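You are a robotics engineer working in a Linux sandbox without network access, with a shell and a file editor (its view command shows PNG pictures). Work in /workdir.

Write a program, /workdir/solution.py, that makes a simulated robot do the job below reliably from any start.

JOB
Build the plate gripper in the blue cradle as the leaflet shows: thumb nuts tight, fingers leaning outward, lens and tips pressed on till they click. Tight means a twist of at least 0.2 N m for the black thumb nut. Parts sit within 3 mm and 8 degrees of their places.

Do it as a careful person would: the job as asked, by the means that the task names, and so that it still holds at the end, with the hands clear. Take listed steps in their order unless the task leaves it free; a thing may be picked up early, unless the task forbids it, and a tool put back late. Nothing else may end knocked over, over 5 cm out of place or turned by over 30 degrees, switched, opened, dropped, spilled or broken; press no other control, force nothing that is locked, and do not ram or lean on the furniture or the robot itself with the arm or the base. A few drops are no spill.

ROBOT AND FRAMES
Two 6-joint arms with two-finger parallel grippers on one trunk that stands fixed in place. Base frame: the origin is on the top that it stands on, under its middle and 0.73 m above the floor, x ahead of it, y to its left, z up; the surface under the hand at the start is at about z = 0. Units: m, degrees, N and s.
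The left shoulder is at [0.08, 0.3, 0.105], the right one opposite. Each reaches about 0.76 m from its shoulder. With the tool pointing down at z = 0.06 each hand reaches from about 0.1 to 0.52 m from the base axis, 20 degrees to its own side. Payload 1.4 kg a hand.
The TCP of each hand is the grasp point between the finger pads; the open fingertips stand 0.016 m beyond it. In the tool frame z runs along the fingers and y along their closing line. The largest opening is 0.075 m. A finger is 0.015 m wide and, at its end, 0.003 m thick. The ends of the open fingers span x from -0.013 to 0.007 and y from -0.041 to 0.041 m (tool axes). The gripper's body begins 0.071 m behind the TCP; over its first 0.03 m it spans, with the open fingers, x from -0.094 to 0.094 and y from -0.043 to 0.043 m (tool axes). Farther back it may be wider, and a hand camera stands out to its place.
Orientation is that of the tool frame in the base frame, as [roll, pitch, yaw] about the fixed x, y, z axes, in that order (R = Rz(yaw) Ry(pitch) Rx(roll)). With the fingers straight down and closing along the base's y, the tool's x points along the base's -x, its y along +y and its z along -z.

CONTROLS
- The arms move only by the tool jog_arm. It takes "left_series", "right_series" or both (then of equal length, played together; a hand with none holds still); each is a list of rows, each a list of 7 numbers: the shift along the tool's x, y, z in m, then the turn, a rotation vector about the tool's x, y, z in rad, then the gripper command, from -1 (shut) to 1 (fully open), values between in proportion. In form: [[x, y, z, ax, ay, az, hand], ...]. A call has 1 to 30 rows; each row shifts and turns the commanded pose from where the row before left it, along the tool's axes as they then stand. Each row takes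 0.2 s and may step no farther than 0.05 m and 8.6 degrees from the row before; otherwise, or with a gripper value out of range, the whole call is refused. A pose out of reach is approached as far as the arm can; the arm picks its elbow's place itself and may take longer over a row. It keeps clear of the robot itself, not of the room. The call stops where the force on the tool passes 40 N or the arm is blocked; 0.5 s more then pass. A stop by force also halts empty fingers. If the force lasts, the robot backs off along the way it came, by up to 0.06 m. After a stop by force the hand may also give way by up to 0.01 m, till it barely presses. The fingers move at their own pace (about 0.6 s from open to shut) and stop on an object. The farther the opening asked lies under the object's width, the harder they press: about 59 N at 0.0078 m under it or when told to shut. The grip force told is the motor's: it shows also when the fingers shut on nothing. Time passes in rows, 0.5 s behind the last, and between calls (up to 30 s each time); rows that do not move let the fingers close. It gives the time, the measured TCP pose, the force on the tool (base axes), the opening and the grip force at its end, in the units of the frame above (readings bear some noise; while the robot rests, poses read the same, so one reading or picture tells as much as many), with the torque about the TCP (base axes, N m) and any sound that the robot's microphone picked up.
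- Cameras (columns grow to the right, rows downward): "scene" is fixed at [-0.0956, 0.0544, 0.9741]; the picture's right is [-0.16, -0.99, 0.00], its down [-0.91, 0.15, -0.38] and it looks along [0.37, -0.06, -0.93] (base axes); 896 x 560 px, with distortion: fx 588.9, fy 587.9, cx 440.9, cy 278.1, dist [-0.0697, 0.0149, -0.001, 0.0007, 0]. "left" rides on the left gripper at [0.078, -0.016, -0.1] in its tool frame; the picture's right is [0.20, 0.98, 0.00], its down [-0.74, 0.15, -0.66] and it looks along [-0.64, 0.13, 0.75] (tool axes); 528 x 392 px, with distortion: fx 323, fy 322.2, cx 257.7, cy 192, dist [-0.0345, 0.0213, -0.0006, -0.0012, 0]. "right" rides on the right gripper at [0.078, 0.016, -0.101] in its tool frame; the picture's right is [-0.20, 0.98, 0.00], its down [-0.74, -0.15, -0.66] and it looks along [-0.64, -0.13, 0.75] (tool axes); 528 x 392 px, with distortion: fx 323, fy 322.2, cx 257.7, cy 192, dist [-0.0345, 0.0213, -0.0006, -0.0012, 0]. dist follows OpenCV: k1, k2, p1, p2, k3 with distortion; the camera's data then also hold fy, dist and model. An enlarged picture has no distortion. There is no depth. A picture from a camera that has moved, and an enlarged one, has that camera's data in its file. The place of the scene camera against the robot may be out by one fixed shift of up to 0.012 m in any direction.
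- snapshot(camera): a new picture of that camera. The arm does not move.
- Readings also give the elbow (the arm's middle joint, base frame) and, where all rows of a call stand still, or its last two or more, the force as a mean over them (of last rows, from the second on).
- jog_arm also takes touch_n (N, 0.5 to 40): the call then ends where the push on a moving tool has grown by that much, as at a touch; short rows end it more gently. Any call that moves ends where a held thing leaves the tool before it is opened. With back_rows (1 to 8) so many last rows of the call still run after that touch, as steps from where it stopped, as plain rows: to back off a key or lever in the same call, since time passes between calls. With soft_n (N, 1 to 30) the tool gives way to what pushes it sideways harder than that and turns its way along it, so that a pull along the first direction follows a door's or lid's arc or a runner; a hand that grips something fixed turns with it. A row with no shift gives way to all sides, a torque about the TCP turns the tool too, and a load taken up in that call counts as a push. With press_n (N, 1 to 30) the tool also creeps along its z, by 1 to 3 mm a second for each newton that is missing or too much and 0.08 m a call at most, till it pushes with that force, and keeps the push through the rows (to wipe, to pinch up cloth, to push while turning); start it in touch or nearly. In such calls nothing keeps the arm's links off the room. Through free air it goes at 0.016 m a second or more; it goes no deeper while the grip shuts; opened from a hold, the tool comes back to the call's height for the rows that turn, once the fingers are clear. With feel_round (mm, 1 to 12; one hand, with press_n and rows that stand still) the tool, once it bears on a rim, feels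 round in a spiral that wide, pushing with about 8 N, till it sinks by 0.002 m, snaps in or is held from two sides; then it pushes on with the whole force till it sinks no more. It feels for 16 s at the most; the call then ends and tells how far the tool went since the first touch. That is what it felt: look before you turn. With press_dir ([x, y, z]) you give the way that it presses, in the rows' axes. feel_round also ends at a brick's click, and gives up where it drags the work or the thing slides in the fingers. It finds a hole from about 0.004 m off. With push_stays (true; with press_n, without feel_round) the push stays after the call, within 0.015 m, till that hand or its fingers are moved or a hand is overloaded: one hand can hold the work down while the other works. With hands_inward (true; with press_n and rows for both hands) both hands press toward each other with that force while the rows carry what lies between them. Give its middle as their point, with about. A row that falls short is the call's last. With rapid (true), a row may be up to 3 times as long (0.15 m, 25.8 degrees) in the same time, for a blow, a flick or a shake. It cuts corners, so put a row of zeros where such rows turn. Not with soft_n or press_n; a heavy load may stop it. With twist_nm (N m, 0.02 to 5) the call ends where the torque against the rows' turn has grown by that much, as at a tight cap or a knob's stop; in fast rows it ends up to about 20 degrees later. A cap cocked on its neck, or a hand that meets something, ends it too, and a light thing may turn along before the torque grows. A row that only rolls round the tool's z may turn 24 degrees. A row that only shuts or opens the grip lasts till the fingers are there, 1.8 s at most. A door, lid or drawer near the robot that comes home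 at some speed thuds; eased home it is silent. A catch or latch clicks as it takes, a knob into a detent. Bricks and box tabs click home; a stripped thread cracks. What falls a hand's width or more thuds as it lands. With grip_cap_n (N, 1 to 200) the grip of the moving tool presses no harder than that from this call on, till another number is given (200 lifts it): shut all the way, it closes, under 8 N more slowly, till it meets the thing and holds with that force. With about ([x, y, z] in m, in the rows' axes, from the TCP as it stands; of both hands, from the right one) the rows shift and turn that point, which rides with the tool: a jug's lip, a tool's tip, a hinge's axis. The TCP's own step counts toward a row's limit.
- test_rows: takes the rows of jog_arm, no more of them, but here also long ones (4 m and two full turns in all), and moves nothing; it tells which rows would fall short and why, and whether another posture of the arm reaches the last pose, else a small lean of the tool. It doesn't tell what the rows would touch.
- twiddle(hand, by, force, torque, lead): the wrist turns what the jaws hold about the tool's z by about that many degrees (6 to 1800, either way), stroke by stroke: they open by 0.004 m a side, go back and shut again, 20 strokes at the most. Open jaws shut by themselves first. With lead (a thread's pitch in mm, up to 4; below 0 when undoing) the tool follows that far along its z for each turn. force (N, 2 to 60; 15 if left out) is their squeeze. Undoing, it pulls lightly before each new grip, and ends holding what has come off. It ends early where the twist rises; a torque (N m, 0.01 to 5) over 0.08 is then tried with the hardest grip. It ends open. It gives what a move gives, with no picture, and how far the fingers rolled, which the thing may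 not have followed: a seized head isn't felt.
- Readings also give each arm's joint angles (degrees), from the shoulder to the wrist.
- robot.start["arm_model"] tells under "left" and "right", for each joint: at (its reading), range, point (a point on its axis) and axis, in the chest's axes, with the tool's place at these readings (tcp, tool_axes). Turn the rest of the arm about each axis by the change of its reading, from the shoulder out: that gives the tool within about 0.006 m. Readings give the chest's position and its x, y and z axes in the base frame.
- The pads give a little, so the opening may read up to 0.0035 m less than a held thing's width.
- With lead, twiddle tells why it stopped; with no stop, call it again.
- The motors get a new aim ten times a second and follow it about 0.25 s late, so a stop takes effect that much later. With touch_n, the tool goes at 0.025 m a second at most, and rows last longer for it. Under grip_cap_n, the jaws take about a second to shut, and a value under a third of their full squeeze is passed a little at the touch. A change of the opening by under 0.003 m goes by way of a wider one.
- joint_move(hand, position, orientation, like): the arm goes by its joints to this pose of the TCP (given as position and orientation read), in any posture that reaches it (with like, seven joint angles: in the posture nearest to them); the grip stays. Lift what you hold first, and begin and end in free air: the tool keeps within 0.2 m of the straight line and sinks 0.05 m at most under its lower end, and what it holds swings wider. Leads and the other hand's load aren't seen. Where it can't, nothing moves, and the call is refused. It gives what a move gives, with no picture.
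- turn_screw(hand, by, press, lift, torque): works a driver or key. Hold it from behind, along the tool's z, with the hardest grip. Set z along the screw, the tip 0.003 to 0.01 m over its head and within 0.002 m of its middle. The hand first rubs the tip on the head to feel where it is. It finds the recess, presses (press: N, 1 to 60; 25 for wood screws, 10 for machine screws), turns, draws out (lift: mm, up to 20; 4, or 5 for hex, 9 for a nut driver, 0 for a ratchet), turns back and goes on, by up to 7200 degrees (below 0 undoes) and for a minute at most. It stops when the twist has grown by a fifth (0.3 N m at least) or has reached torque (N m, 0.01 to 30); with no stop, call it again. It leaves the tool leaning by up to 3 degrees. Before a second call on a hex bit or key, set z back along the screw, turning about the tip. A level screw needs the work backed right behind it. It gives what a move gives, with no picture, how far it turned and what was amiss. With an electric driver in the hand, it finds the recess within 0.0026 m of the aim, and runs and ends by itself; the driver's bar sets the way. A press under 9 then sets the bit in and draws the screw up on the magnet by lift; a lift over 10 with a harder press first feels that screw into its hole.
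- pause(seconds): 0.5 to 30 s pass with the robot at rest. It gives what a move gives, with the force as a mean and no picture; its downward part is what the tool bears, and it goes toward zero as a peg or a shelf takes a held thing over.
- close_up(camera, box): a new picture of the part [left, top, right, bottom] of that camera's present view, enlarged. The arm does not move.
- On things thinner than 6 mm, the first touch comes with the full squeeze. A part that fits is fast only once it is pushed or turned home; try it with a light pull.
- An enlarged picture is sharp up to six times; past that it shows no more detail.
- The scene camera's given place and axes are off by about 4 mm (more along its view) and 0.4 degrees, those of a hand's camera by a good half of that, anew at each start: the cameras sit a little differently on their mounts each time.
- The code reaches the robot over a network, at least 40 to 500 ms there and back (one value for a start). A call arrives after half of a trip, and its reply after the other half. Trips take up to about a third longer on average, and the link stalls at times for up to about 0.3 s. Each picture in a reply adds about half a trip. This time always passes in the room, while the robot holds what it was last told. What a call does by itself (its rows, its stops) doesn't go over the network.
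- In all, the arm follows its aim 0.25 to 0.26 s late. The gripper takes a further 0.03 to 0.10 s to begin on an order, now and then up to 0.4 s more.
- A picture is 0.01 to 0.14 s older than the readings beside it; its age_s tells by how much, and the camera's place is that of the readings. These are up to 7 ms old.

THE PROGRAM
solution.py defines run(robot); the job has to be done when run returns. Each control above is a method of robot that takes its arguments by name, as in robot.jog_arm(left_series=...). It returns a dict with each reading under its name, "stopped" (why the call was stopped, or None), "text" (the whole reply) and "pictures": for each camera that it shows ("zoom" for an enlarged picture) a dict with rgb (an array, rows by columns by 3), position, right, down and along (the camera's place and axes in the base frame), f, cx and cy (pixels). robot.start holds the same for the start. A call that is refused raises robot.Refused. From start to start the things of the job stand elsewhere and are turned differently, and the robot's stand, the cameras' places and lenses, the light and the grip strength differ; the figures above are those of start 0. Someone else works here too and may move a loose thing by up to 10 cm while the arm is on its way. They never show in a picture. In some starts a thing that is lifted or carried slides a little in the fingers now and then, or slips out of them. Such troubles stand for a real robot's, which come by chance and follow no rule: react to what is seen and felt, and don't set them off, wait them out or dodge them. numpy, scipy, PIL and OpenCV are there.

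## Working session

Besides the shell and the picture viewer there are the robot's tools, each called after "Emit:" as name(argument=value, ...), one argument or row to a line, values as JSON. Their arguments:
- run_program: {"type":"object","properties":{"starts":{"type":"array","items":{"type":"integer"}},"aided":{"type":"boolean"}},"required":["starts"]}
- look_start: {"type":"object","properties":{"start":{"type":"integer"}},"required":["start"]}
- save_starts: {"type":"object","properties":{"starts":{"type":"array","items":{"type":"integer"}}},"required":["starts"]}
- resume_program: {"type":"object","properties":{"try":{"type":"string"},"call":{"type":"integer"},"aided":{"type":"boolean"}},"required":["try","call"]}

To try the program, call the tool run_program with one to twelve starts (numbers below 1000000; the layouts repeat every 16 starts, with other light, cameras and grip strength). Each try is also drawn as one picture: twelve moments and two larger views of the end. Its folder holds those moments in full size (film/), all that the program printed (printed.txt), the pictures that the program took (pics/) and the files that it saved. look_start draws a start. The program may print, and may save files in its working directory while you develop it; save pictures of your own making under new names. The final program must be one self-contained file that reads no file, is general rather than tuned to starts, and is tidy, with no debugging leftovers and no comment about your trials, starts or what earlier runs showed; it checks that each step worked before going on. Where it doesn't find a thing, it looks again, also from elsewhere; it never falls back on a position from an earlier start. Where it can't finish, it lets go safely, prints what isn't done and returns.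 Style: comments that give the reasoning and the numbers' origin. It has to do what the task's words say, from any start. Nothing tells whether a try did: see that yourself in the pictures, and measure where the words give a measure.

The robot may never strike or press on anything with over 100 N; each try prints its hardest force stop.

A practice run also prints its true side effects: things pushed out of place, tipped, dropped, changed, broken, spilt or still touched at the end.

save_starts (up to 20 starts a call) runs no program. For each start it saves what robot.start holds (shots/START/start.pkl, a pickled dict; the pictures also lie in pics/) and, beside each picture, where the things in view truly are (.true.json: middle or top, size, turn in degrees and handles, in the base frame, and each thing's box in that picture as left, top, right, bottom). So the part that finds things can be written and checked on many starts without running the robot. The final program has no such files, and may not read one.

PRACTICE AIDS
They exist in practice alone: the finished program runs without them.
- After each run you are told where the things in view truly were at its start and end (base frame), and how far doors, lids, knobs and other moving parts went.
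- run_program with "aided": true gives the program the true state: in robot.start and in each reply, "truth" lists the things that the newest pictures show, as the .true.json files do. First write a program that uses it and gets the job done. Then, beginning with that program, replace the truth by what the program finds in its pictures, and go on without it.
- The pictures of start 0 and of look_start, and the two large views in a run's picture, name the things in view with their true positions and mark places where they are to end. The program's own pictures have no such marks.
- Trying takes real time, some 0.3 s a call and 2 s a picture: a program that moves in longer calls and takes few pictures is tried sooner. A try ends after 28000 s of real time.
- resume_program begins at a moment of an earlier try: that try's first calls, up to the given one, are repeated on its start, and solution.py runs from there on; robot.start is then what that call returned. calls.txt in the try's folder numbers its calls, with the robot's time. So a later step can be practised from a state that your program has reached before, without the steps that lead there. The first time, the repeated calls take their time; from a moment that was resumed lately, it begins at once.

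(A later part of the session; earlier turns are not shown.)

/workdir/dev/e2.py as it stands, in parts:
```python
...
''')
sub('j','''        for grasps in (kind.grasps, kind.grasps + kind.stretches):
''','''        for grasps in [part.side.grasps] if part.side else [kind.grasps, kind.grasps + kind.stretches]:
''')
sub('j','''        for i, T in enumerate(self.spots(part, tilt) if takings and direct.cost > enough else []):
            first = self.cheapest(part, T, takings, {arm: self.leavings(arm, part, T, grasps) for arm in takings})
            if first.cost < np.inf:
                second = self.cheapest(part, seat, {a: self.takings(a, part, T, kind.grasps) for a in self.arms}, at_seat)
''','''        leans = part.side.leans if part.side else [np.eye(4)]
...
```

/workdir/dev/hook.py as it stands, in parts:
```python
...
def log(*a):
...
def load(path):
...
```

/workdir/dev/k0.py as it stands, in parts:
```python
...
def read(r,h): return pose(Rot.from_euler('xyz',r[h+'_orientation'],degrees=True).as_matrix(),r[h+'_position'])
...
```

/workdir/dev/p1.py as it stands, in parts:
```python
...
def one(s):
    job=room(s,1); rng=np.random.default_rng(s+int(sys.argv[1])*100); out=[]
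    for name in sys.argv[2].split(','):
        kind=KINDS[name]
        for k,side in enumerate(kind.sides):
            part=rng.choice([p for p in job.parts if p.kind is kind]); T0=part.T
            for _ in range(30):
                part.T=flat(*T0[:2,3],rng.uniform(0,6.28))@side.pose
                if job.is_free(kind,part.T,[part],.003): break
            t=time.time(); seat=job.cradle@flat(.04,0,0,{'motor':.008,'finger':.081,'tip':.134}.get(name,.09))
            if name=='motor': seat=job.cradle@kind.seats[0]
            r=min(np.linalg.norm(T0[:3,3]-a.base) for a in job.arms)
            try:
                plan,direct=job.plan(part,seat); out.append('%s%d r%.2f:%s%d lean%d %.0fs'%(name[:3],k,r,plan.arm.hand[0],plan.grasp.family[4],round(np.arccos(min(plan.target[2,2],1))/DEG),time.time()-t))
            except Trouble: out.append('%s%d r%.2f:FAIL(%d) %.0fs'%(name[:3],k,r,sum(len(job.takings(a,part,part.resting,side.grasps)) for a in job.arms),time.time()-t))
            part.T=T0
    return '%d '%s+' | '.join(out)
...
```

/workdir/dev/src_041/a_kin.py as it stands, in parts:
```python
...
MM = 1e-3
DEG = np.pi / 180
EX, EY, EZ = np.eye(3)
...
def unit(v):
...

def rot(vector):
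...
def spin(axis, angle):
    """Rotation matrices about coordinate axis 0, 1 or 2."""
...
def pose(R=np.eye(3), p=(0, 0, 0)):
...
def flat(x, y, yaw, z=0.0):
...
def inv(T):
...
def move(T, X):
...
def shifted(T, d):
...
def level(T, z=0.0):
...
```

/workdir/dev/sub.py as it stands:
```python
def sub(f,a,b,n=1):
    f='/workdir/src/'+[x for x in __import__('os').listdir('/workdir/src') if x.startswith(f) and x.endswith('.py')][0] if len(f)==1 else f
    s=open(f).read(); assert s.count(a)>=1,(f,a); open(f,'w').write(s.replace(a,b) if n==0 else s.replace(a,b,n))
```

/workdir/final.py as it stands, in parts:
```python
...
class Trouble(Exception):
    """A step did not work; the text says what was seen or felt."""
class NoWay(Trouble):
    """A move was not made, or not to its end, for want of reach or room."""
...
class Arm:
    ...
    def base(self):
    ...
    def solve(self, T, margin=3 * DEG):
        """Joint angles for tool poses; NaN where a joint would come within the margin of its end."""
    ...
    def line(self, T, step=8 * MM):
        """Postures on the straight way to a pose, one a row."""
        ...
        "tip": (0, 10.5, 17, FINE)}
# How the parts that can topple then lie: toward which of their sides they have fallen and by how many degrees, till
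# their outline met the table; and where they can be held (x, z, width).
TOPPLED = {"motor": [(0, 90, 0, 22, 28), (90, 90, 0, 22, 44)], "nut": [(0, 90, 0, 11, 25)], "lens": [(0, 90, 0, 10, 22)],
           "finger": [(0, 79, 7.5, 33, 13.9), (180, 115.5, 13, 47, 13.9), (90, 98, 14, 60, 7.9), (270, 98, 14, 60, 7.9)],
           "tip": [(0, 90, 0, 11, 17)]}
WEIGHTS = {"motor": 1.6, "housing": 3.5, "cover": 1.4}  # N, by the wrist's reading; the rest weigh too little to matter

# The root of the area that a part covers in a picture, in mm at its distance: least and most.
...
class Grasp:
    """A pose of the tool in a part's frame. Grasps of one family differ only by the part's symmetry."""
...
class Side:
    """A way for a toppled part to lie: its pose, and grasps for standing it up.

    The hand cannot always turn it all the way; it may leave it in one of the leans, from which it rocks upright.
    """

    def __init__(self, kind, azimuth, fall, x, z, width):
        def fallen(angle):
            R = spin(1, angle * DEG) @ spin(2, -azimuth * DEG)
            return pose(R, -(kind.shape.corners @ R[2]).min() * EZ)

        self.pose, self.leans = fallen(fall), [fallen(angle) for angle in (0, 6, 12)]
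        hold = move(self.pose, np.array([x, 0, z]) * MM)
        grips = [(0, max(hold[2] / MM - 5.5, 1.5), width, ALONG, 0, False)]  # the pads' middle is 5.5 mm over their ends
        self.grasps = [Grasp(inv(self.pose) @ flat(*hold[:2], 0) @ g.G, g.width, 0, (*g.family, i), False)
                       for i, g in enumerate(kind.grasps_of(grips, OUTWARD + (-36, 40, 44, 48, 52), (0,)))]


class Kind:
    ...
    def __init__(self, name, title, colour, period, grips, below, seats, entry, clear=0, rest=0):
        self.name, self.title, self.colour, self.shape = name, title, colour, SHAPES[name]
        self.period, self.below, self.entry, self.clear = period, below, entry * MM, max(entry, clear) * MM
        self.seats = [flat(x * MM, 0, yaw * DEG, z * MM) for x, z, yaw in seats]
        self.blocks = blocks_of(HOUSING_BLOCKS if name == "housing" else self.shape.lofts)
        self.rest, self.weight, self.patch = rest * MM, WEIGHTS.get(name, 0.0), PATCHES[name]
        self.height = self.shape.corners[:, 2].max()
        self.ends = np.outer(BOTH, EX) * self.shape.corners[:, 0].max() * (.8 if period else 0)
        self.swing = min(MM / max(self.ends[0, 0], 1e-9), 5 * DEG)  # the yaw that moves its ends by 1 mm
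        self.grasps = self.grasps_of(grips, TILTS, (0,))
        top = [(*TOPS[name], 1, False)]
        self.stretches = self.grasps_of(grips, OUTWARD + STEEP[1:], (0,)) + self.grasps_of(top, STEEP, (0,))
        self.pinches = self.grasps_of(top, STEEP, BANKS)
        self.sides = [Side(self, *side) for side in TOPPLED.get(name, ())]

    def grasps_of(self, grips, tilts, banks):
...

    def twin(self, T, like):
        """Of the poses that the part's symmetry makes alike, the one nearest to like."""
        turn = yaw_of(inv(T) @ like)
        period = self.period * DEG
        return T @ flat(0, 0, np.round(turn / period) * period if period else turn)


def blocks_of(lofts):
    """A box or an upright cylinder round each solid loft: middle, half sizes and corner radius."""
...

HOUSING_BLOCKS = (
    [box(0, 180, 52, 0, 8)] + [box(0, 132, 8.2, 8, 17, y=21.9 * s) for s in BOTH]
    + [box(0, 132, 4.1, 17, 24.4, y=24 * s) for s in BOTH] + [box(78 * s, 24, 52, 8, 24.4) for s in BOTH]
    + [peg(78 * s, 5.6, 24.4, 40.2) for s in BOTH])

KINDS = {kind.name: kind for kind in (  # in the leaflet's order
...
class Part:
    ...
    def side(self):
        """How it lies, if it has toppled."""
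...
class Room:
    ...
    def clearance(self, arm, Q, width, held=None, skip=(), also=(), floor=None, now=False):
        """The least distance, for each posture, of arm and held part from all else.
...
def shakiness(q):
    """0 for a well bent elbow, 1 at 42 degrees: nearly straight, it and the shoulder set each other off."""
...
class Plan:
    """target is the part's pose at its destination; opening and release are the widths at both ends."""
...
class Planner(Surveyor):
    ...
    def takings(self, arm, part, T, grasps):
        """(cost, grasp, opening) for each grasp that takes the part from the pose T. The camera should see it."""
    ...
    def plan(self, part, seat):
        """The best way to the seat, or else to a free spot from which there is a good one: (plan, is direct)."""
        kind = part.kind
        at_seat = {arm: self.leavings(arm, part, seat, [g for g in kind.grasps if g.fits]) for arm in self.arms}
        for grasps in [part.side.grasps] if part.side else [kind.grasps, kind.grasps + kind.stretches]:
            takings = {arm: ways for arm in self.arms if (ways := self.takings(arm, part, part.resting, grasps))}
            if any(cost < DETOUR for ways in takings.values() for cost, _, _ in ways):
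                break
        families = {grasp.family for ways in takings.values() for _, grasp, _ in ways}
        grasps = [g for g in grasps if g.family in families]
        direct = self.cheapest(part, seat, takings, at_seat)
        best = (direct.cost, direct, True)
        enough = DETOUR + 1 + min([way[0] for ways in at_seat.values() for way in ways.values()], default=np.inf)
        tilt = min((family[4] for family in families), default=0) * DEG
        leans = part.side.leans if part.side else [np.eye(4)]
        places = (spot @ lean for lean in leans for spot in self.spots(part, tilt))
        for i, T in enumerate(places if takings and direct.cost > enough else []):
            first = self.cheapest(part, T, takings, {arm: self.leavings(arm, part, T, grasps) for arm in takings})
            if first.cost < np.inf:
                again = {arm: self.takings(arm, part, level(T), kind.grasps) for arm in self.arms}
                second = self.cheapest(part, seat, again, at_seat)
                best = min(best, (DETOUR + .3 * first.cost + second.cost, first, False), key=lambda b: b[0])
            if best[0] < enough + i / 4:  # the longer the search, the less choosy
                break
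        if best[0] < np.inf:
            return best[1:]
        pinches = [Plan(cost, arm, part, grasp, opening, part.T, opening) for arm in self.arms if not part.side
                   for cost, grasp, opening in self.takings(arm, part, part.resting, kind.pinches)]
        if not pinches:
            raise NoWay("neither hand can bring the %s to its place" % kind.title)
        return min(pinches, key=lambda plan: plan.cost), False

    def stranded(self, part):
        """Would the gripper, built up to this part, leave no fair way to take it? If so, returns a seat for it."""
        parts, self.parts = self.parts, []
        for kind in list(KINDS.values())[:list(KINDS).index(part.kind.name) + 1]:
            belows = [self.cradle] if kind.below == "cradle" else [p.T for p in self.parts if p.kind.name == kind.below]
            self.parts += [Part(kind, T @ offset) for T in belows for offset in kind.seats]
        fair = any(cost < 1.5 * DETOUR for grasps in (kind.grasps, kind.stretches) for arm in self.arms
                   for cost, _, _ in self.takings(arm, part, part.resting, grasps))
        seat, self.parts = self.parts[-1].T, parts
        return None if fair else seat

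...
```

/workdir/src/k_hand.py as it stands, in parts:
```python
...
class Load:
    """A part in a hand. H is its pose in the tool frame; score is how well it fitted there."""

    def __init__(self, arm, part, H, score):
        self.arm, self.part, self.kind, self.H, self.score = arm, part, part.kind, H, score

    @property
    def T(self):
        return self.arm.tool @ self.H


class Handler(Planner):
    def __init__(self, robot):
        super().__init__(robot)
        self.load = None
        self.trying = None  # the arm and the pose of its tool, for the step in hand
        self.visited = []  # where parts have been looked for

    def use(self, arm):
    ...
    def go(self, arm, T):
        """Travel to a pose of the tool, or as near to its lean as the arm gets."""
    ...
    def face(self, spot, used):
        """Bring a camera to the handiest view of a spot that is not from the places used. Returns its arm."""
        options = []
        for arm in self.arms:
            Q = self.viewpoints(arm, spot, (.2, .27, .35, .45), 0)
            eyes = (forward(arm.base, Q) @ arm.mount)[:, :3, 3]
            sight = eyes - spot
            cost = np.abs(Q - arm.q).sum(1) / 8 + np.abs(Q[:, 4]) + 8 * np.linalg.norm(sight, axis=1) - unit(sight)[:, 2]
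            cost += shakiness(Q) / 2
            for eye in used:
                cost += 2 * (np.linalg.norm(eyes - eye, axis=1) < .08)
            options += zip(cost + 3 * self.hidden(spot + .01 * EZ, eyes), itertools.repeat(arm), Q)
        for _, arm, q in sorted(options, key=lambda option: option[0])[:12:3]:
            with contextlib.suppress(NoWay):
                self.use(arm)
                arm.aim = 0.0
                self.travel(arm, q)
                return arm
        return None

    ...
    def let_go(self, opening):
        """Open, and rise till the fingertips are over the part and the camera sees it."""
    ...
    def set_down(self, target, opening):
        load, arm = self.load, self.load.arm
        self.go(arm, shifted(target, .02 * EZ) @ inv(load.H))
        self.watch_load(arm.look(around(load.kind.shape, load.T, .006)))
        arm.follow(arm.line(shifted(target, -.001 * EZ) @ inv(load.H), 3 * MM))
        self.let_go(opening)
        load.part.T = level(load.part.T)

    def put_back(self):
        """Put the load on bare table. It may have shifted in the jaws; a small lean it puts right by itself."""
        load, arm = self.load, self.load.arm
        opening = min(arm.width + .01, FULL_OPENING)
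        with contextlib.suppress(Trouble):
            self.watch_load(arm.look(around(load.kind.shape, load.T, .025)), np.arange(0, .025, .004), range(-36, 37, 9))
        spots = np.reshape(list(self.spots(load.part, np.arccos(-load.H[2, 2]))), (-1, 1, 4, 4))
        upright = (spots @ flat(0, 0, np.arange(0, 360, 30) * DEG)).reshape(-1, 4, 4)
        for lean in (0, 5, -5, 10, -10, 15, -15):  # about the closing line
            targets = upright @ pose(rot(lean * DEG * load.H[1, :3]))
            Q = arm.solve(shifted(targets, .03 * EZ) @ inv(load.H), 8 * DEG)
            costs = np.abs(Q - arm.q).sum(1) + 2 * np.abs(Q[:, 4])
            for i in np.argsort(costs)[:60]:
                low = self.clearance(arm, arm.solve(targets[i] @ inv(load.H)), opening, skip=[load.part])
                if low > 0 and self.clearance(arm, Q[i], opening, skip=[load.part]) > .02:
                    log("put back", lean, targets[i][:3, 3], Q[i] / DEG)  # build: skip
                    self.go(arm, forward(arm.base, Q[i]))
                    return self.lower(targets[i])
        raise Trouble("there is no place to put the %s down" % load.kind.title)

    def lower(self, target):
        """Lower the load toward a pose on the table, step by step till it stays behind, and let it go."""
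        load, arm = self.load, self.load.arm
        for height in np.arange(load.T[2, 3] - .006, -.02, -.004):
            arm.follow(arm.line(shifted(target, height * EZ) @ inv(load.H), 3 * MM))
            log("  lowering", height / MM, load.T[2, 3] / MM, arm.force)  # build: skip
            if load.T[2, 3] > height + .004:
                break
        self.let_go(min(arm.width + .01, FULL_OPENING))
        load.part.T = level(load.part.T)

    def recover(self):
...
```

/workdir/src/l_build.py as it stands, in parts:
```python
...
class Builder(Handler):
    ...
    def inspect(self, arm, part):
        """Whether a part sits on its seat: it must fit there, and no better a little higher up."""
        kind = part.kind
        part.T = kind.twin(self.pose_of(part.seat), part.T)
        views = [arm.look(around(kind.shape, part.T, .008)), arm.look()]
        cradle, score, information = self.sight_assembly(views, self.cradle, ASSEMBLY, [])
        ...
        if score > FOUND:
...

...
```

```bash
cd /workdir/dev; python - <<'E'
from sub import sub
sub('g','''# How the parts that can topple then lie: toward which of their sides they have fallen and by how many degrees, till
# their outline met the table; and where they can be held (x, z, width).
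TOPPLED = {"motor": [(0, 90, 0, 22, 28), (90, 90, 0, 22, 44)], "nut": [(0, 90, 0, 11, 25)], "lens": [(0, 90, 0, 10, 22)],
           "finger": [(0, 79, 7.5, 33, 13.9), (180, 115.5, 13, 47, 13.9), (90, 98, 14, 60, 7.9), (270, 98, 14, 60, 7.9)],
           "tip": [(0, 90, 0, 11, 17)]}
''','''# How the parts that can topple then lie: toward which of their sides they have fallen and by how many degrees, till
# their outline met the table; and where they can be held (x, z, width).
TOPPLED = {"motor": [(0, 90, 0, 24, 28), (90, 90, 0, 24, 44)], "nut": [(0, 90, 0, 11, 25)], "lens": [(0, 90, 0, 9, 22)],
           "finger": [(0, 79, 7.5, 33, 13.9), (180, 115.5, 13, 47, 13.9), (90, 98, 0, 11, 24), (270, 98, 0, 11, 24)],
           "tip": [(0, 90, 0, 11, 17)]}
ROCKS = {"motor": 20, "nut": 25, "lens": 30, "tip": 25}  # from such a lean it rocks upright: 0.6 of its tipping angle
''')
sub('g','''    """A way for a toppled part to lie: its pose, and grasps for standing it up.

    The hand cannot always turn it all the way; it may leave it in one of the leans, from which it rocks upright.
    """

    def __init__(self, kind, azimuth, fall, x, z, width):
        def fallen(angle):
            R = spin(1, angle * DEG) @ spin(2, -azimuth * DEG)
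            return pose(R, -(kind.shape.corners @ R[2]).min() * EZ)

        self.pose, self.leans = fallen(fall), [fallen(angle) for angle in (0, 6, 12)]
        hold = move(self.pose, np.array([x, 0, z]) * MM)
        grips = [(0, max(hold[2] / MM - 5.5, 1.5), width, ALONG, 0, False)]  # the pads' middle is 5.5 mm over their ends
        self.grasps = [Grasp(inv(self.pose) @ flat(*hold[:2], 0) @ g.G, g.width, 0, (*g.family, i), False)
                       for i, g in enumerate(kind.grasps_of(grips, OUTWARD + (-36, 40, 44, 48, 52), (0,)))]
''','''    """A way for a toppled part to lie: its pose, and the grasps that slant from its top, for standing it up."""

    def __init__(self, kind, azimuth, fall, x, z, width):
        self.pose = kind.grounded(spin(1, fall * DEG) @ spin(2, -azimuth * DEG))
        hold = move(self.pose, np.array([x, 0, z]) * MM)
        grips = [(0, max(hold[2] / MM - 5.5, 1.5), width, ALONG, 0, False)]  # the pads' middle is 5.5 mm over their ends
        grasps = [Grasp(inv(self.pose) @ flat(*hold[:2], 0) @ g.G, g.width, g.cost, g.family, False)
                  for g in kind.grasps_of(grips, range(-36, 53, 4), (0,))]
        self.grasps = [g for g in grasps if g.G[2, 2] < -.1]
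''')
sub('g','''    def twin(self, T, like):''','''    def grounded(self, R):
        """The pose in which it touches the table when turned by R."""
        return pose(R, -(self.shape.corners @ R[2]).min() * EZ)

    def twin(self, T, like):''')
sub('j','''        for grasps in [part.side.grasps] if part.side else [kind.grasps, kind.grasps + kind.stretches]:
''','''        for grasps in (kind.grasps, kind.grasps + kind.stretches):
''')
sub('j','''        kind = part.kind
        at_seat =''','''        if part.side:
            return self.righting(part), False
        kind = part.kind
        at_seat =''')
sub('j','''        leans = part.side.leans if part.side else [np.eye(4)]
        places = (spot @ lean for lean in leans for spot in self.spots(part, tilt))
        for i, T in enumerate(places if takings and direct.cost > enough else []):
''','''        for i, T in enumerate(self.spots(part, tilt) if takings and direct.cost > enough else []):
''')
sub('j','''part, level(T), kind.grasps)''','''part, T, kind.grasps)''')
sub('j','''for arm in self.arms if not part.side
''','''for arm in self.arms
''')
sub('j','''    def stranded(self, part):''','''    def standing(self, arm, part, H, opening, spots):
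        """The best pose in which to leave a part on the table that lies at H in the tool: (cost, pose).

        The hand cannot always get it upright; it then leaves it leaning about the closing line.
        """
        upright = (np.reshape(spots, (-1, 1, 4, 4)) @ flat(0, 0, np.arange(0, 360, 30) * DEG)).reshape(-1, 4, 4)
        best, limit = (np.inf, None), ROCKS.get(part.kind.name, 15)
        for lean in sorted(range(-limit, limit + 1, 5), key=abs):
            if (lean / limit) ** 2 > best[0] - .5:
                break
            targets = upright @ part.kind.grounded(rot(lean * DEG * H[1, :3]))
            Q = arm.solve(shifted(targets, np.array([0, .03])[:, None, None] * EZ) @ inv(H), 6 * DEG)
            costs = (lean / limit) ** 2 + np.abs(Q[0] - arm.q).sum(1) / 20 + np.abs(Q[1, :, 4]) + shakiness(Q[0])
            i = np.argsort(costs)[:60]
            room = np.minimum(self.clearance(arm, Q[0, i], opening, skip=[part]),
                              self.clearance(arm, Q[1, i], opening, (part.kind, H), [part]) - .02)
            costs = np.where(room > .5 * MM, costs[i] + np.maximum(1 - room / (3 * MM), 0), np.inf)
            best = min([best, *zip(costs, targets[i])], key=lambda b: b[0])
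        return best

    def righting(self, part):
        """The best plan for standing a toppled part up."""
        spots, plans = [*self.spots(part, 0), *self.spots(part, 55 * DEG)], []
        for arm in self.arms:
            for cost, grasp, opening in self.takings(arm, part, part.resting, part.side.grasps):
                more, target = self.standing(arm, part, inv(grasp.G), opening, spots[::4])
                plans += [Plan(cost + grasp.cost / 4 + 2 * more, arm, part, grasp, opening, target, opening)] * (more < np.inf)
        if not plans:
            raise NoWay("neither hand can stand the toppled %s up" % part.kind.title)
        return min(plans, key=lambda plan: plan.cost)

    def stranded(self, part):''')
s=open('p1.py').read()
s=s.replace("lean%d %.0fs'%","lean%d c%.1f %.0fs'%").replace("/DEG),time.time()-t))","/DEG),plan.cost,time.time()-t))").replace("Pool(4)","Pool(2)")
open('p1.py','w').write(s)
E
grep -n "def shifted" -A6 ../src/a_kin.py; time python p1.py 0 finger,tip,motor
```

```text
66:def shifted(T, d):
67-    return pose(p=d) @ T
68-
69-
70-def nudge(T, origin, x):
71-    """T shifted by x[:3] and turned by x[3:] about origin."""
72-    R = rot(x[3:])multiprocessing.pool.RemoteTraceback: 
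"""
Traceback (most recent call last):
  File "/workdir/dev/p1.py", line 16, in one
    plan,direct=job.plan(part,seat); out.append('%s%d r%.2f:%s%d lean%d c%.1f %.0fs'%(name[:3],k,r,plan.arm.hand[0],plan.grasp.family[4],round(np.arccos(min(plan.target[2,2],1))/DEG),plan.cost,time.time()-t))
                ~~~~~~~~^^^^^^^^^^^
  File "/workdir/src/j_plan.py", line 111, in plan
    return self.righting(part), False
           ~~~~~~~~~~~~~^^^^^^
  File "/workdir/src/j_plan.py", line 166, in righting
    plans += [Plan(cost + grasp.cost / 4 + 2 * more, arm, part, grasp, opening, target, opening)] * (more < np.inf)
             ~~~~~~~~~~~~~~~~~~~~~~~~~~~~~~~~~~~~~~~~~~~~~~~~~~~~~~~~~~~~~~~~~~~~~~~~~~~~~~~~~~~~~^~~~~~~~~~~~~~~~~
TypeError: can't multiply sequence by non-int of type 'numpy.bool'
"""

The above exception was the direct cause of the following exception:

Traceback (most recent call last):
  File "/workdir/dev/p1.py", line 21, in <module>
    for l in mp.Pool(2).map(one,range(16)): print(l)
             ~~~~~~~~~~~~~~^^^^^^^^^^^^^^^
TypeError: can't multiply sequence by non-int of type 'numpy.bool'

real	0m8.918s
user	0m13.388s
sys	0m0.216s
```

```bash
cd /workdir/dev; python - <<'E'
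from sub import sub
sub('j','''                plans += [Plan(cost + grasp.cost / 4 + 2 * more, arm, part, grasp, opening, target, opening)] * (more < np.inf)
''','''                if more < np.inf:
                    plans.append(Plan(cost + grasp.cost / 4 + 2 * more, arm, part, grasp, opening, target, opening))
''')
E
time python p1.py 0 finger,tip,motor
```

```text
0 fin0 r0.17:r-24 lean0 c1.0 13s | fin1 r0.17:r-36 lean15 c3.6 4s | fin2 r0.17:FAIL(0) 1s | fin3 r0.17:FAIL(0) 1s | tip0 r0.45:FAIL(0) 1s | mot0 r0.23:l-12 lean20 c2.9 9s | mot1 r0.23:l-24 lean10 c1.6 8s
1 fin0 r0.26:r-16 lean5 c0.9 4s | fin1 r0.20:FAIL(1) 1s | fin2 r0.20:FAIL(0) 1s | fin3 r0.20:FAIL(0) 1s | tip0 r0.46:r52 lean5 c2.4 9s | mot0 r0.15:FAIL(0) 0s | mot1 r0.15:l-32 lean5 c1.2 4s
2 fin0 r0.32:r-16 lean5 c1.0 13s | fin1 r0.22:r-36 lean15 c3.9 3s | fin2 r0.22:FAIL(0) 1s | fin3 r0.22:FAIL(0) 1s | tip0 r0.22:FAIL(5) 3s | mot0 r0.33:l-32 lean5 c1.6 10s | mot1 r0.33:l-16 lean20 c2.8 13s
3 fin0 r0.67:FAIL(0) 0s | fin1 r0.37:FAIL(0) 0s | fin2 r0.67:FAIL(0) 0s | fin3 r0.67:FAIL(0) 0s | tip0 r0.53:FAIL(0) 0s | mot0 r0.36:r44 lean5 c3.0 5s | mot1 r0.36:l-24 lean10 c2.0 6s
4 fin0 r0.14:r-28 lean0 c1.1 10s | fin1 r0.14:FAIL(0) 0s | fin2 r0.26:FAIL(0) 1s | fin3 r0.26:FAIL(0) 2s | tip0 r0.19:r-20 lean20 c2.6 15s | mot0 r0.22:l-20 lean15 c2.4 20s | mot1 r0.22:l32 lean15 c3.0 14s
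5 fin0 r0.12:r-24 lean0 c1.0 7s | fin1 r0.12:FAIL(0) 0s | fin2 r0.12:FAIL(0) 1s | fin3 r0.18:FAIL(0) 1s | tip0 r0.31:r-20 lean20 c2.4 7s | mot0 r0.29:l-24 lean10 c2.0 5s | mot1 r0.29:l-20 lean15 c2.0 4s
6 fin0 r0.22:r-16 lean5 c1.1 8s | fin1 r0.55:FAIL(0) 1s | fin2 r0.55:FAIL(0) 0s | fin3 r0.22:FAIL(0) 1s | tip0 r0.38:r48 lean10 c3.1 16s | mot0 r0.42:l-32 lean5 c1.8 14s | mot1 r0.42:FAIL(0) 0s
7 fin0 r0.38:FAIL(2) 2s | fin1 r0.38:FAIL(0) 0s | fin2 r0.38:FAIL(0) 1s | fin3 r0.29:FAIL(0) 1s | tip0 r0.18:r-20 lean20 c2.1 9s | mot0 r0.48:FAIL(0) 1s | mot1 r0.48:l48 lean5 c2.6 6s
8 fin0 r0.49:FAIL(0) 1s | fin1 r0.49:l52 lean10 c5.3 2s | fin2 r0.49:FAIL(0) 0s | fin3 r0.49:FAIL(0) 1s | tip0 r0.56:l44 lean15 c3.6 6s | mot0 r0.23:l-32 lean5 c1.4 8s | mot1 r0.23:l-32 lean5 c1.6 23s
9 fin0 r0.37:r-16 lean5 c1.2 13s | fin1 r0.47:r-36 lean15 c4.2 4s | fin2 r0.47:FAIL(0) 1s | fin3 r0.47:FAIL(0) 1s | tip0 r0.15:l-20 lean20 c2.2 16s | mot0 r0.36:l44 lean5 c2.4 7s | mot1 r0.36:l40 lean10 c2.6 8s
10 fin0 r0.40:r-12 lean10 c2.0 8s | fin1 r0.40:FAIL(0) 1s | fin2 r0.40:FAIL(0) 1s | fin3 r0.21:FAIL(0) 1s | tip0 r0.46:FAIL(0) 1s | mot0 r0.14:l-32 lean5 c1.4 10s | mot1 r0.14:l-32 lean5 c1.4 8s
11 fin0 r0.46:l32 lean5 c2.6 6s | fin1 r0.46:FAIL(0) 1s | fin2 r0.46:FAIL(0) 1s | fin3 r0.46:FAIL(0) 1s | tip0 r0.36:FAIL(1) 2s | mot0 r0.17:FAIL(3) 2s | mot1 r0.17:l-32 lean5 c1.4 12s
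12 fin0 r0.40:FAIL(0) 1s | fin1 r0.36:FAIL(0) 0s | fin2 r0.36:FAIL(0) 1s | fin3 r0.36:FAIL(0) 1s | tip0 r0.15:l-20 lean20 c2.1 7s | mot0 r0.36:l-12 lean20 c3.0 2s | mot1 r0.36:l-24 lean10 c2.0 4s
13 fin0 r0.62:FAIL(0) 0s | fin1 r0.62:FAIL(0) 1s | fin2 r0.62:FAIL(0) 1s | fin3 r0.51:FAIL(0) 1s | tip0 r0.73:FAIL(0) 1s | mot0 r0.22:r-20 lean15 c2.0 3s | mot1 r0.22:r-24 lean10 c2.1 4s
14 fin0 r0.15:r-16 lean5 c1.1 13s | fin1 r0.17:r-36 lean15 c3.5 3s | fin2 r0.15:FAIL(0) 1s | fin3 r0.17:FAIL(0) 1s | tip0 r0.40:r-20 lean20 c2.4 14s | mot0 r0.42:r44 lean10 c2.8 6s | mot1 r0.42:r44 lean10 c2.6 7s
15 fin0 r0.38:r-16 lean5 c1.2 12s | fin1 r0.38:FAIL(3) 2s | fin2 r0.16:FAIL(0) 1s | fin3 r0.16:FAIL(0) 1s | tip0 r0.48:l52 lean5 c2.9 17s | mot0 r0.30:l44 lean5 c2.2 5s | mot1 r0.30:l-16 lean20 c2.7 4s
real	4m56.710s
user	8m29.819s
sys	0m5.411s
```

```bash
cd /workdir/dev; python - <<'E'
from sub import sub
sub('g','''        self.blocks = blocks_of(HOUSING_BLOCKS if name == "housing" else self.shape.lofts)''','''        self.blocks = blocks_of(CLOSER_BLOCKS.get(name, self.shape.lofts))''')
sub('g','''HOUSING_BLOCKS = (
    [box(0, 180, 52, 0, 8)] + [box(0, 132, 8.2, 8, 17, y=21.9 * s) for s in BOTH]
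    + [box(0, 132, 4.1, 17, 24.4, y=24 * s) for s in BOTH] + [box(78 * s, 24, 52, 8, 24.4) for s in BOTH]
    + [peg(78 * s, 5.6, 24.4, 40.2) for s in BOTH])
''','''CLOSER_BLOCKS = {  # for the hollow part and the slanting one
    "housing": [box(0, 180, 52, 0, 8)] + [box(0, 132, 8.2, 8, 17, y=21.9 * s) for s in BOTH]
    + [box(0, 132, 4.1, 17, 24.4, y=24 * s) for s in BOTH] + [box(78 * s, 24, 52, 8, 24.4) for s in BOTH]
    + [peg(78 * s, 5.6, 24.4, 40.2) for s in BOTH],
    "finger": [box(0, 24, 24, 0, 17), box(2, 20, 13.9, 17, 25), box(6, 20.6, 13.9, 25, 33), box(9.6, 20.8, 13.9, 33, 52.6),
               peg(14, 7.9, 52.6, 63.9)]}
''')
sub('g','''        self.grasps = [Grasp(inv(self.pose) @ flat(*hold[:2], 0) @ g.G, g.width, g.cost, g.family, False)
                  for g in kind.grasps_of(grips, range(-36, 53, 4), (0,))]
        self.grasps = [g for g in grasps if g.G[2, 2] < -.1]
'''.replace('self.grasps = [Grasp','grasps = [Grasp'),'''        self.grasps = [Grasp(inv(self.pose) @ flat(*hold[:2], 0) @ g.G, g.width, g.cost, g.family, False)
                       for g in kind.grasps_of(grips, range(-36, 53, 4), (0,))]
''')
sub('g','''its pose, and the grasps that slant from its top, for standing it up."""''','''its pose, and how it can then be taken."""''')
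sub('j','''        """The best plan for standing a toppled part up."""
        spots, plans = [*self.spots(part, 0), *self.spots(part, 55 * DEG)], []
        for arm in self.arms:
            for cost, grasp, opening in self.takings(arm, part, part.resting, part.side.grasps):
                more, target = self.standing(arm, part, inv(grasp.G), opening, spots[::4])
                if more < np.inf:
                    plans.append(Plan(cost + grasp.cost / 4 + 2 * more, arm, part, grasp, opening, target, opening))
        if not plans:
            raise NoWay("neither hand can stand the toppled %s up" % part.kind.title)
        return min(plans, key=lambda plan: plan.cost)
''','''        """The best plan for standing a toppled part up, or else for laying it where the arms are nimbler."""
        ways = [(cost + grasp.cost / 4, arm, grasp, opening) for arm in self.arms
                for cost, grasp, opening in self.takings(arm, part, part.resting, part.side.grasps)]
        near, far = (list(self.spots(part, tilt))[::4] for tilt in (0, 55 * DEG))
        best = Plan(np.inf, *[None] * 6)
        for lie, spots in (np.eye(4), near + far), (part.side.pose, near):
            for cost, arm, grasp, opening in sorted(ways, key=lambda way: way[0]):
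                if cost < best.cost - .5 and (grasp.G @ EZ4 @ lie[2]) < -.1:
                    more, target = self.standing(arm, part, inv(lie @ grasp.G), opening, spots)
                    if cost + 2 * more < best.cost:
                        best = Plan(cost + 2 * more, arm, part, grasp, opening, target @ lie, opening)
            if best.arm:
                return best
        raise NoWay("neither hand can take the toppled %s" % part.kind.title)
''')
E
sed -n '/def standing/,/def stranded/p' ../src/j_plan.py
```

```text
    def standing(self, arm, part, H, opening, spots):
        """The best pose in which to leave a part on the table that lies at H in the tool: (cost, pose).

        The hand cannot always get it upright; it then leaves it leaning about the closing line.
        """
        upright = (np.reshape(spots, (-1, 1, 4, 4)) @ flat(0, 0, np.arange(0, 360, 30) * DEG)).reshape(-1, 4, 4)
        best, limit = (np.inf, None), ROCKS.get(part.kind.name, 15)
        for lean in sorted(range(-limit, limit + 1, 5), key=abs):
            if (lean / limit) ** 2 > best[0] - .5:
                break
            targets = upright @ part.kind.grounded(rot(lean * DEG * H[1, :3]))
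            Q = arm.solve(shifted(targets, np.array([0, .03])[:, None, None] * EZ) @ inv(H), 6 * DEG)
            costs = (lean / limit) ** 2 + np.abs(Q[0] - arm.q).sum(1) / 20 + np.abs(Q[1, :, 4]) + shakiness(Q[0])
            i = np.argsort(costs)[:60]
            room = np.minimum(self.clearance(arm, Q[0, i], opening, skip=[part]),
                              self.clearance(arm, Q[1, i], opening, (part.kind, H), [part]) - .02)
            costs = np.where(room > .5 * MM, costs[i] + np.maximum(1 - room / (3 * MM), 0), np.inf)
            best = min([best, *zip(costs, targets[i])], key=lambda b: b[0])
        return best

    def righting(self, part):
        """The best plan for standing a toppled part up, or else for laying it where the arms are nimbler."""
        ways = [(cost + grasp.cost / 4, arm, grasp, opening) for arm in self.arms
                for cost, grasp, opening in self.takings(arm, part, part.resting, part.side.grasps)]
        near, far = (list(self.spots(part, tilt))[::4] for tilt in (0, 55 * DEG))
        best = Plan(np.inf, *[None] * 6)
        for lie, spots in (np.eye(4), near + far), (part.side.pose, near):
            for cost, arm, grasp, opening in sorted(ways, key=lambda way: way[0]):
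                if cost < best.cost - .5 and (grasp.G @ EZ4 @ lie[2]) < -.1:
                    more, target = self.standing(arm, part, inv(lie @ grasp.G), opening, spots)
                    if cost + 2 * more < best.cost:
                        best = Plan(cost + 2 * more, arm, part, grasp, opening, target @ lie, opening)
            if best.arm:
                return best
        raise NoWay("neither hand can take the toppled %s" % part.kind.title)

    def stranded(self, part):
```

```bash
cd /workdir/dev; python - <<'E'
import re
s=open('../src/j_plan.py').read()
a=s.index('    def standing('); b=s.index('    def stranded(')
s=s[:a]+'''    def berth(self, arm, part, H, opening, spots, lie=np.eye(3)):
        """The best pose on the table for a part that is held at H in the tool: (cost, pose).

        Where the hand cannot turn it far enough, it leaves it leaning about the closing line. A
        lying part is best left with its top toward the arm: from there it is stood up most easily.
        """
        places = (np.reshape(spots, (-1, 1, 4, 4)) @ flat(0, 0, np.arange(0, 360, 30) * DEG)).reshape(-1, 4, 4)
        best, limit = (np.inf, None), ROCKS.get(part.kind.name, 15)
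        for lean in sorted(range(-limit, limit + 1, 5), key=abs):
            if (lean / limit) ** 2 > best[0] - .5:
                break
            targets = places @ part.kind.grounded(lie @ rot(lean * DEG * H[1, :3]))
            Q = arm.solve(shifted(targets, np.array([0, .03])[:, None, None] * EZ) @ inv(H), 6 * DEG)
            costs = (lean / limit) ** 2 + np.abs(Q[0] - arm.q).sum(1) / 20 + np.abs(Q[1, :, 4]) + shakiness(Q[0])
            costs += (1 - lie[2, 2]) * (1 + (unit(places[:, :3, 3] - arm.base) * targets[:, :3, 2]).sum(1))
            i = np.argsort(costs)[:60]
            room = np.minimum(self.clearance(arm, Q[0, i], opening, skip=[part]),
                              self.clearance(arm, Q[1, i], opening, (part.kind, H), [part]) - .02)
            costs = np.where(room > .5 * MM, costs[i] + np.maximum(1 - room / (3 * MM), 0), np.inf)
            best = min([best, *zip(costs, targets[i])], key=lambda b: b[0])
        return best

    def righting(self, part):
        """The best plan for standing a toppled part up, or else for laying it where the arms are nimbler."""
        ways = [(cost + grasp.cost / 4, arm, grasp, opening) for arm in self.arms
                for cost, grasp, opening in self.takings(arm, part, part.resting, part.side.grasps)]
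        near, far = (list(self.spots(part, tilt))[::4] for tilt in (0, 55 * DEG))
        best = Plan(np.inf, *[None] * 6)
        for lie, spots in (np.eye(3), near + far), (part.side.pose[:3, :3], near):
            for cost, arm, grasp, opening in sorted(ways, key=lambda way: way[0]):
                if cost < best.cost - 1 and lie[2] @ grasp.G[:3, 2] < -.1:  # the tool must come from above
                    more, target = self.berth(arm, part, inv(grasp.G), opening, spots, lie)
                    if cost + 2 * more < best.cost:
                        best = Plan(cost + 2 * more, arm, part, grasp, opening, target, opening)
            if best.arm:
                return best
        raise NoWay("neither hand can take the toppled %s" % part.kind.title)

'''+s[b:]
open('../src/j_plan.py','w').write(s)
s=open('../src/k_hand.py').read()
a=s.index('        spots = np.reshape(list(self.spots(load.part'); b=s.index('    def lower(')
s=s[:a]+'''        spots = list(self.spots(load.part, np.arccos(-load.H[2, 2])))
        for lie in [np.eye(3)] + [side.pose[:3, :3] for side in load.kind.sides]:
            cost, target = self.berth(arm, load.part, load.H, opening, spots, lie)
            if cost < np.inf:
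                log("put back", cost, target[:3, 2:].T)  # build: skip
                self.go(arm, shifted(target, .03 * EZ) @ inv(load.H))
                return self.lower(target)
        raise Trouble("there is no place to put the %s down" % load.kind.title)

'''+s[b:]
open('../src/k_hand.py','w').write(s)
from sub import sub
sub('k','''        self.let_go(opening)
        load.part.T = level(load.part.T)
''','''        self.let_go(opening)
        load.part.T = load.part.landed
''')
sub('k','''        self.let_go(min(arm.width + .01, FULL_OPENING))
        load.part.T = level(load.part.T)
''','''        self.let_go(min(arm.width + .01, FULL_OPENING))
        load.part.T = load.part.landed
''')
sub('h','''    @property
    def resting(self):
        """Its pose without the errors of measuring: level, and on the table unless it clearly lies on something."""
        lie = self.side.pose if self.side else np.eye(4)
        T = self.T @ inv(lie)
        return level(T, T[2, 3] * (T[2, 3] > .006)) @ lie
''','''    @property
    def landed(self):
        """Its pose when it has come to rest on the table."""
        lie = self.side.pose if self.side else np.eye(4)
        return level(self.T @ inv(lie)) @ lie

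    @property
    def resting(self):
        """Its pose without the errors of measuring: level, and on the table unless it clearly lies on something."""
        height = (self.T - self.landed)[2, 3]
        return shifted(self.landed, height * (height > .006) * EZ)
''')
s=open('p1.py').read()
s=s.replace("""plan,direct=job.plan(part,seat); out.append(""","""plan,direct=job.plan(part,seat)
                if plan.target[2,2]<.5:
                    out.append('%s%d lay %s%d'%(name[:3],k,plan.arm.hand[0],plan.grasp.family[4])); part.T=plan.target; plan,direct=job.plan(part,seat)
                out.append(""")
open('p1.py','w').write(s)
E
grep -n "def level" -A5 ../src/a_kin.py; grep -n "def yaw_of" -A4 ../src/a_kin.py; time python p1.py 0 finger,tip,nut
```

```text
89:def level(T, z=0.0):
90-    return flat(T[0, 3], T[1, 3], yaw_of(T), z)
91-
92-
93-def wrap(angle):
94-    return (angle + np.pi) % (2 * np.pi) - np.pi
85:def yaw_of(T):
86-    return np.arctan2(T[..., 1, 0], T[..., 0, 0])
87-
88-
89-def level(T, z=0.0):
0 fin0 r0.17:r-16 lean5 c1.0 6s | fin1 r0.17:r-36 lean15 c3.6 2s | fin2 lay r-4 | fin2 r0.17:r48 lean15 c3.9 6s | fin3 r0.17:r52 lean10 c3.6 10s | tip0 lay r24 | tip0 r0.45:l36 lean20 c3.4 17s | nut0 r0.36:r-24 lean15 c2.5 18s
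1 fin0 r0.26:r-16 lean5 c0.9 7s | fin1 lay l4 | fin1 r0.20:l44 lean15 c5.6 8s | fin2 lay l8 | fin2 r0.20:l4 lean98 c0.3 11s | fin3 lay r4 | fin3 r0.20:r48 lean15 c3.6 10s | tip0 r0.46:r48 lean10 c2.4 13s | nut0 r0.30:l48 lean10 c1.9 9s
2 fin0 r0.32:r-16 lean5 c1.0 9s | fin1 r0.22:r-36 lean15 c3.9 2s | fin2 lay r4 | fin2 r0.22:r4 lean98 c0.3 7s | fin3 r0.22:r52 lean10 c4.3 14s | tip0 lay l4 | tip0 r0.22:l40 lean15 c2.2 28s | nut0 r0.49:l48 lean10 c2.9 12s
3 fin0 r0.67:FAIL(0) 0s | fin1 lay r0 | fin1 r0.37:r52 lean10 c4.1 6s | fin2 r0.67:FAIL(0) 0s | fin3 r0.67:r52 lean10 c6.0 1s | tip0 lay r28 | tip0 r0.53:r-20 lean20 c2.3 28s | nut0 lay r-32 | nut0 r0.13:r48 lean10 c2.5 8s
4 fin0 r0.14:r-16 lean5 c1.5 10s | fin1 lay r4 | fin1 r0.14:r4 lean115 c0.5 1s | fin2 r0.26:r52 lean10 c4.2 10s | fin3 r0.26:l52 lean15 c7.2 11s | tip0 r0.19:r-20 lean20 c2.6 12s | nut0 r0.14:l-24 lean15 c2.6 14s
5 fin0 r0.12:r-16 lean5 c1.1 6s | fin1 r0.12:FAIL(0) 1s | fin2 lay r-16 | fin2 r0.12:r4 lean98 c0.4 12s | fin3 lay r4 | fin3 r0.18:r52 lean10 c3.6 16s | tip0 r0.31:r-20 lean20 c2.4 6s | nut0 r0.26:l-16 lean25 c2.8 4s
6 fin0 r0.22:r-16 lean5 c1.1 6s | fin1 r0.55:FAIL(0) 1s | fin2 lay r28 | fin2 r0.55:r48 lean15 c4.9 13s | fin3 r0.22:r52 lean10 c4.2 8s | tip0 r0.38:r48 lean10 c3.1 13s | nut0 r0.42:l-20 lean20 c2.8 18s
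7 fin0 lay r0 | fin0 r0.38:r-16 lean5 c1.2 11s | fin1 lay r-8 | fin1 r0.38:r4 lean115 c0.6 5s | fin2 r0.38:r52 lean10 c4.4 5s | fin3 lay r-4 | fin3 r0.29:r4 lean98 c0.3 12s | tip0 r0.18:r-20 lean20 c2.1 7s | nut0 r0.27:r48 lean10 c2.6 10s
8 fin0 lay r20 | fin0 r0.49:r-16 lean5 c1.1 14s | fin1 r0.49:l52 lean10 c5.3 2s | fin2 lay r16 | fin2 r0.49:r52 lean10 c4.6 13s | fin3 r0.49:r52 lean10 c4.0 6s | tip0 r0.56:l44 lean15 c3.6 6s | nut0 lay l-16 | nut0 r0.46:l36 lean20 c3.7 16s
9 fin0 r0.37:r-16 lean5 c1.2 9s | fin1 r0.47:r-36 lean15 c4.2 3s | fin2 lay r12 | fin2 r0.47:r52 lean10 c4.4 22s | fin3 lay r-4 | fin3 r0.47:r48 lean15 c4.4 8s | tip0 r0.15:l-20 lean20 c2.2 12s | nut0 r0.21:l36 lean20 c2.8 6s
10 fin0 r0.40:r-12 lean10 c2.0 10s | fin1 lay r-20 | fin1 r0.40:r4 lean115 c0.6 6s | fin2 r0.40:r48 lean15 c4.5 5s | fin3 lay r4 | fin3 r0.21:r4 lean98 c0.3 9s | tip0 lay r24 | tip0 r0.46:r52 lean10 c3.1 21s | nut0 r0.36:l-16 lean25 c2.9 3s
11 fin0 r0.46:l32 lean5 c2.6 5s | fin1 lay l24 | fin1 r0.46:r4 lean115 c0.7 8s | fin2 lay l8 | fin2 r0.46:l16 lean98 c0.8 15s | fin3 lay l12 | fin3 r0.46:r4 lean98 c0.4 19s | tip0 lay l0 | tip0 r0.36:l52 lean10 c3.4 27s | nut0 r0.38:l52 lean10 c2.7 12s
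12 fin0 lay r20 | fin0 r0.40:l0 lean79 c0.4 5s | fin1 lay r-4 | fin1 r0.36:r52 lean15 c4.8 4s | fin2 lay r4 | fin2 r0.36:r4 lean98 c0.4 9s | fin3 lay r4 | fin3 r0.36:r4 lean98 c0.4 10s | tip0 r0.15:l-20 lean20 c2.1 10s | nut0 r0.24:r48 lean10 c2.8 19s
13 fin0 r0.62:FAIL(0) 1s | fin1 r0.62:FAIL(0) 1s | fin2 lay r48 | fin2 r0.62:r4 lean98 c0.4 10s | fin3 lay r20 | fin3 r0.51:r52 lean10 c3.9 26s | tip0 r0.73:FAIL(0) 1s | nut0 r0.39:r-20 lean20 c2.5 16s
14 fin0 r0.15:r-16 lean5 c1.1 10s | fin1 r0.17:r-36 lean15 c3.5 3s | fin2 lay r-8 | fin2 r0.15:r8 lean98 c0.3 5s | fin3 lay r-4 | fin3 r0.17:r8 lean98 c0.3 5s | tip0 r0.40:r-20 lean20 c2.4 19s | nut0 r0.42:l44 lean15 c2.3 10s
15 fin0 r0.38:r-16 lean5 c1.2 10s | fin1 lay r4 | fin1 r0.38:r8 lean115 c0.6 6s | fin2 lay r-4 | fin2 r0.16:r48 lean15 c4.3 6s | fin3 lay r0 | fin3 r0.16:r52 lean10 c3.7 20s | tip0 r0.48:l52 lean5 c2.9 15s | nut0 r0.31:r36 lean20 c3.3 6s
real	8m0.425s
user	15m9.025s
sys	0m7.569s
```

```bash
cd /workdir/dev; cat > q32.py <<'E'
from p0 import *
job=room(0,1); kind=KINDS['finger']; job.parts=[]; arm=job.arms[1]
for hold in [(90,98,0,11,24),(90,98,14,59,7.9),(90,98,13.5,47,15),(180,115.5,13,47,13.9),(180,115.5,14,59,7.9),(180,115.5,10,40,13.9),(0,79,7.5,33,13.9)]:
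  side=Side(kind,*hold); kind.sides=[side]
  for r in (.28,.36,.44):
    out=[]
    for yaw in (180,135,90,45,0):
        part=Part(kind,flat(arm.base[0]+r,arm.base[1],yaw*DEG)@side.pose); job.parts=[part]
        ways=[w for w in job.takings(arm,part,part.resting,side.grasps) if w[1].G[2,2]<-.1]
        t=sorted(w[1].family[4] for w in ways); 
        out.append('%s..%s'%(t[0],t[-1]) if t else '-')
    print(hold,r,out)
  near,far=(list(job.spots(part,t))[::4] for t in (0,55*DEG))
  print('   berth',[(g.family[4],round(job.berth(arm,part,inv(g.G),g.width+.009,near+far)[0],1)) for g in side.grasps if g.G[2,2]<-.1])
E
python q32.py | sed 's/np.float64//g'
```

```text
(90, 98, 0, 11, 24) 0.28 ['16..48', '16..36', '-20..40', '-28..-16', '-24..-16']
(90, 98, 0, 11, 24) 0.36 ['16..52', '16..52', '-28..48', '-', '-']
(90, 98, 0, 11, 24) 0.44 ['20..52', '20..52', '-', '-', '-']
   berth [(-36, (1.3)), (-32, (1.3)), (-28, inf), (-24, inf), (-20, inf), (-16, inf), (16, inf), (20, inf), (24, inf), (28, inf), (32, inf), (36, inf), (40, inf), (44, inf), (48, (1.6)), (52, (1.2))]
(90, 98, 14, 59, 7.9) 0.28 ['-', '-', '-', '-', '-']
(90, 98, 14, 59, 7.9) 0.36 ['-', '-', '-', '-', '-']
(90, 98, 14, 59, 7.9) 0.44 ['-', '-', '-', '-', '-']
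   berth [(-36, (0.2)), (-32, (0.2)), (-28, (0.3)), (-24, (0.4)), (-20, (0.7)), (-16, (1.2)), (16, inf), (20, inf), (24, (2.2)), (28, (1.7)), (32, (1.6)), (36, (1.3)), (40, (1.2)), (44, (1.1)), (48, (1.1)), (52, (0.9))]
(90, 98, 13.5, 47, 15) 0.28 ['-', '-', '-', '-', '-']
(90, 98, 13.5, 47, 15) 0.36 ['-', '-', '-', '-', '-']
(90, 98, 13.5, 47, 15) 0.44 ['-', '-', '-', '-', '-']
   berth [(-36, (0.2)), (-32, (0.3)), (-28, (0.7)), (-24, (0.7)), (-20, (1.2)), (-16, inf), (16, inf), (20, inf), (24, inf), (28, (2.4)), (32, (2.1)), (36, (1.5)), (40, (1.2)), (44, (1.1)), (48, (1.0)), (52, (1.0))]
(180, 115.5, 13, 47, 13.9) 0.28 ['32..36', '32..52', '-32..32', '-', '-']
(180, 115.5, 13, 47, 13.9) 0.36 ['32..52', '32..36', '-36..40', '-', '-']
(180, 115.5, 13, 47, 13.9) 0.44 ['32..52', '32..52', '-', '-', '-']
   berth [(-36, (1.2)), (-32, inf), (32, inf), (36, inf), (40, inf), (44, (2.6)), (48, (2.1)), (52, (1.6))]
(180, 115.5, 14, 59, 7.9) 0.28 ['32..32', '32..48', '32..32', '-', '-']
(180, 115.5, 14, 59, 7.9) 0.36 ['32..48', '32..40', '-32..36', '-', '-']
(180, 115.5, 14, 59, 7.9) 0.44 ['32..48', '32..48', '-', '-', '-']
   berth [(-36, (0.7)), (-32, (1.2)), (32, inf), (36, inf), (40, (2.3)), (44, (1.8)), (48, (1.6)), (52, (1.4))]
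(180, 115.5, 10, 40, 13.9) 0.28 ['32..40', '32..52', '-32..36', '-', '-']
(180, 115.5, 10, 40, 13.9) 0.36 ['32..52', '32..36', '-36..40', '-', '-']
(180, 115.5, 10, 40, 13.9) 0.44 ['32..52', '32..52', '-', '-', '-']
   berth [(-36, inf), (-32, inf), (32, inf), (36, inf), (40, inf), (44, inf), (48, (2.5)), (52, (2.0))]
(0, 79, 7.5, 33, 13.9) 0.28 ['-4..40', '-4..48', '-32..36', '-28..4', '-20..4']
(0, 79, 7.5, 33, 13.9) 0.36 ['-4..52', '-4..40', '-36..44', '-4..4', '4..4']
(0, 79, 7.5, 33, 13.9) 0.44 ['8..52', '12..52', '-', '-', '-']
   berth [(-36, (0.2)), (-32, (0.2)), (-28, (0.2)), (-24, (0.2)), (-20, (0.3)), (-16, (0.3)), (-12, (0.6)), (-8, (1.2)), (-4, (1.9)), (-4, inf), (0, inf), (0, inf), (4, inf), (4, inf), (8, inf), (12, inf), (16, (2.7)), (20, (2.0)), (24, (1.4)), (28, (1.1)), (32, (1.0)), (36, (0.7)), (40, (0.7)), (44, (0.6)), (48, (0.6)), (52, (0.4))]
```

```bash
cd /workdir/dev; python - <<'E'
from sub import sub
sub('g','''    "finger": [box(0, 24, 24, 0, 17), box(2, 20, 13.9, 17, 25), box(6, 20.6, 13.9, 25, 33), box(9.6, 20.8, 13.9, 33, 52.6),
               peg(14, 7.9, 52.6, 63.9)]}
''','''    "finger": [box(0, 24, 24, 0, 17), box(2, 20, 13.9, 17, 25), box(6, 20.6, 13.9, 25, 33), box(9.6, 20.8, 13.9, 33, 45),
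               box(12.3, 15.4, 13.9, 45, 52.6), peg(14, 7.9, 52.6, 63.9)]}
''')
E
sed -i 's/for hold in \[.*\]:/for hold in [(90,98,14,59,7.9),(90,98,14,60,7.9)]:/' q32.py; python q32.py | sed 's/np.float64//g'
```

```text
(90, 98, 14, 59, 7.9) 0.28 ['16..32', '16..48', '-32..32', '-24..-16', '-16..-16']
(90, 98, 14, 59, 7.9) 0.36 ['16..48', '-20..40', '-32..40', '-', '-']
(90, 98, 14, 59, 7.9) 0.44 ['16..48', '16..48', '-', '-', '-']
   berth [(-36, (0.2)), (-32, (0.2)), (-28, (0.3)), (-24, (0.4)), (-20, (0.7)), (-16, (1.2)), (16, inf), (20, inf), (24, (2.2)), (28, (1.7)), (32, (1.6)), (36, (1.3)), (40, (1.2)), (44, (1.1)), (48, (1.1)), (52, (0.9))]
(90, 98, 14, 60, 7.9) 0.28 ['16..32', '16..48', '-32..32', '-24..-16', '-16..-16']
(90, 98, 14, 60, 7.9) 0.36 ['16..48', '16..40', '-32..40', '-', '-']
(90, 98, 14, 60, 7.9) 0.44 ['16..48', '16..48', '-', '-', '-']
   berth [(-36, (0.2)), (-32, (0.2)), (-28, (0.3)), (-24, (0.4)), (-20, (0.7)), (-16, (1.2)), (16, inf), (20, (2.9)), (24, (2.2)), (28, (1.7)), (32, (1.4)), (36, (1.3)), (40, (1.2)), (44, (1.1)), (48, (1.1)), (52, (0.9))]
```

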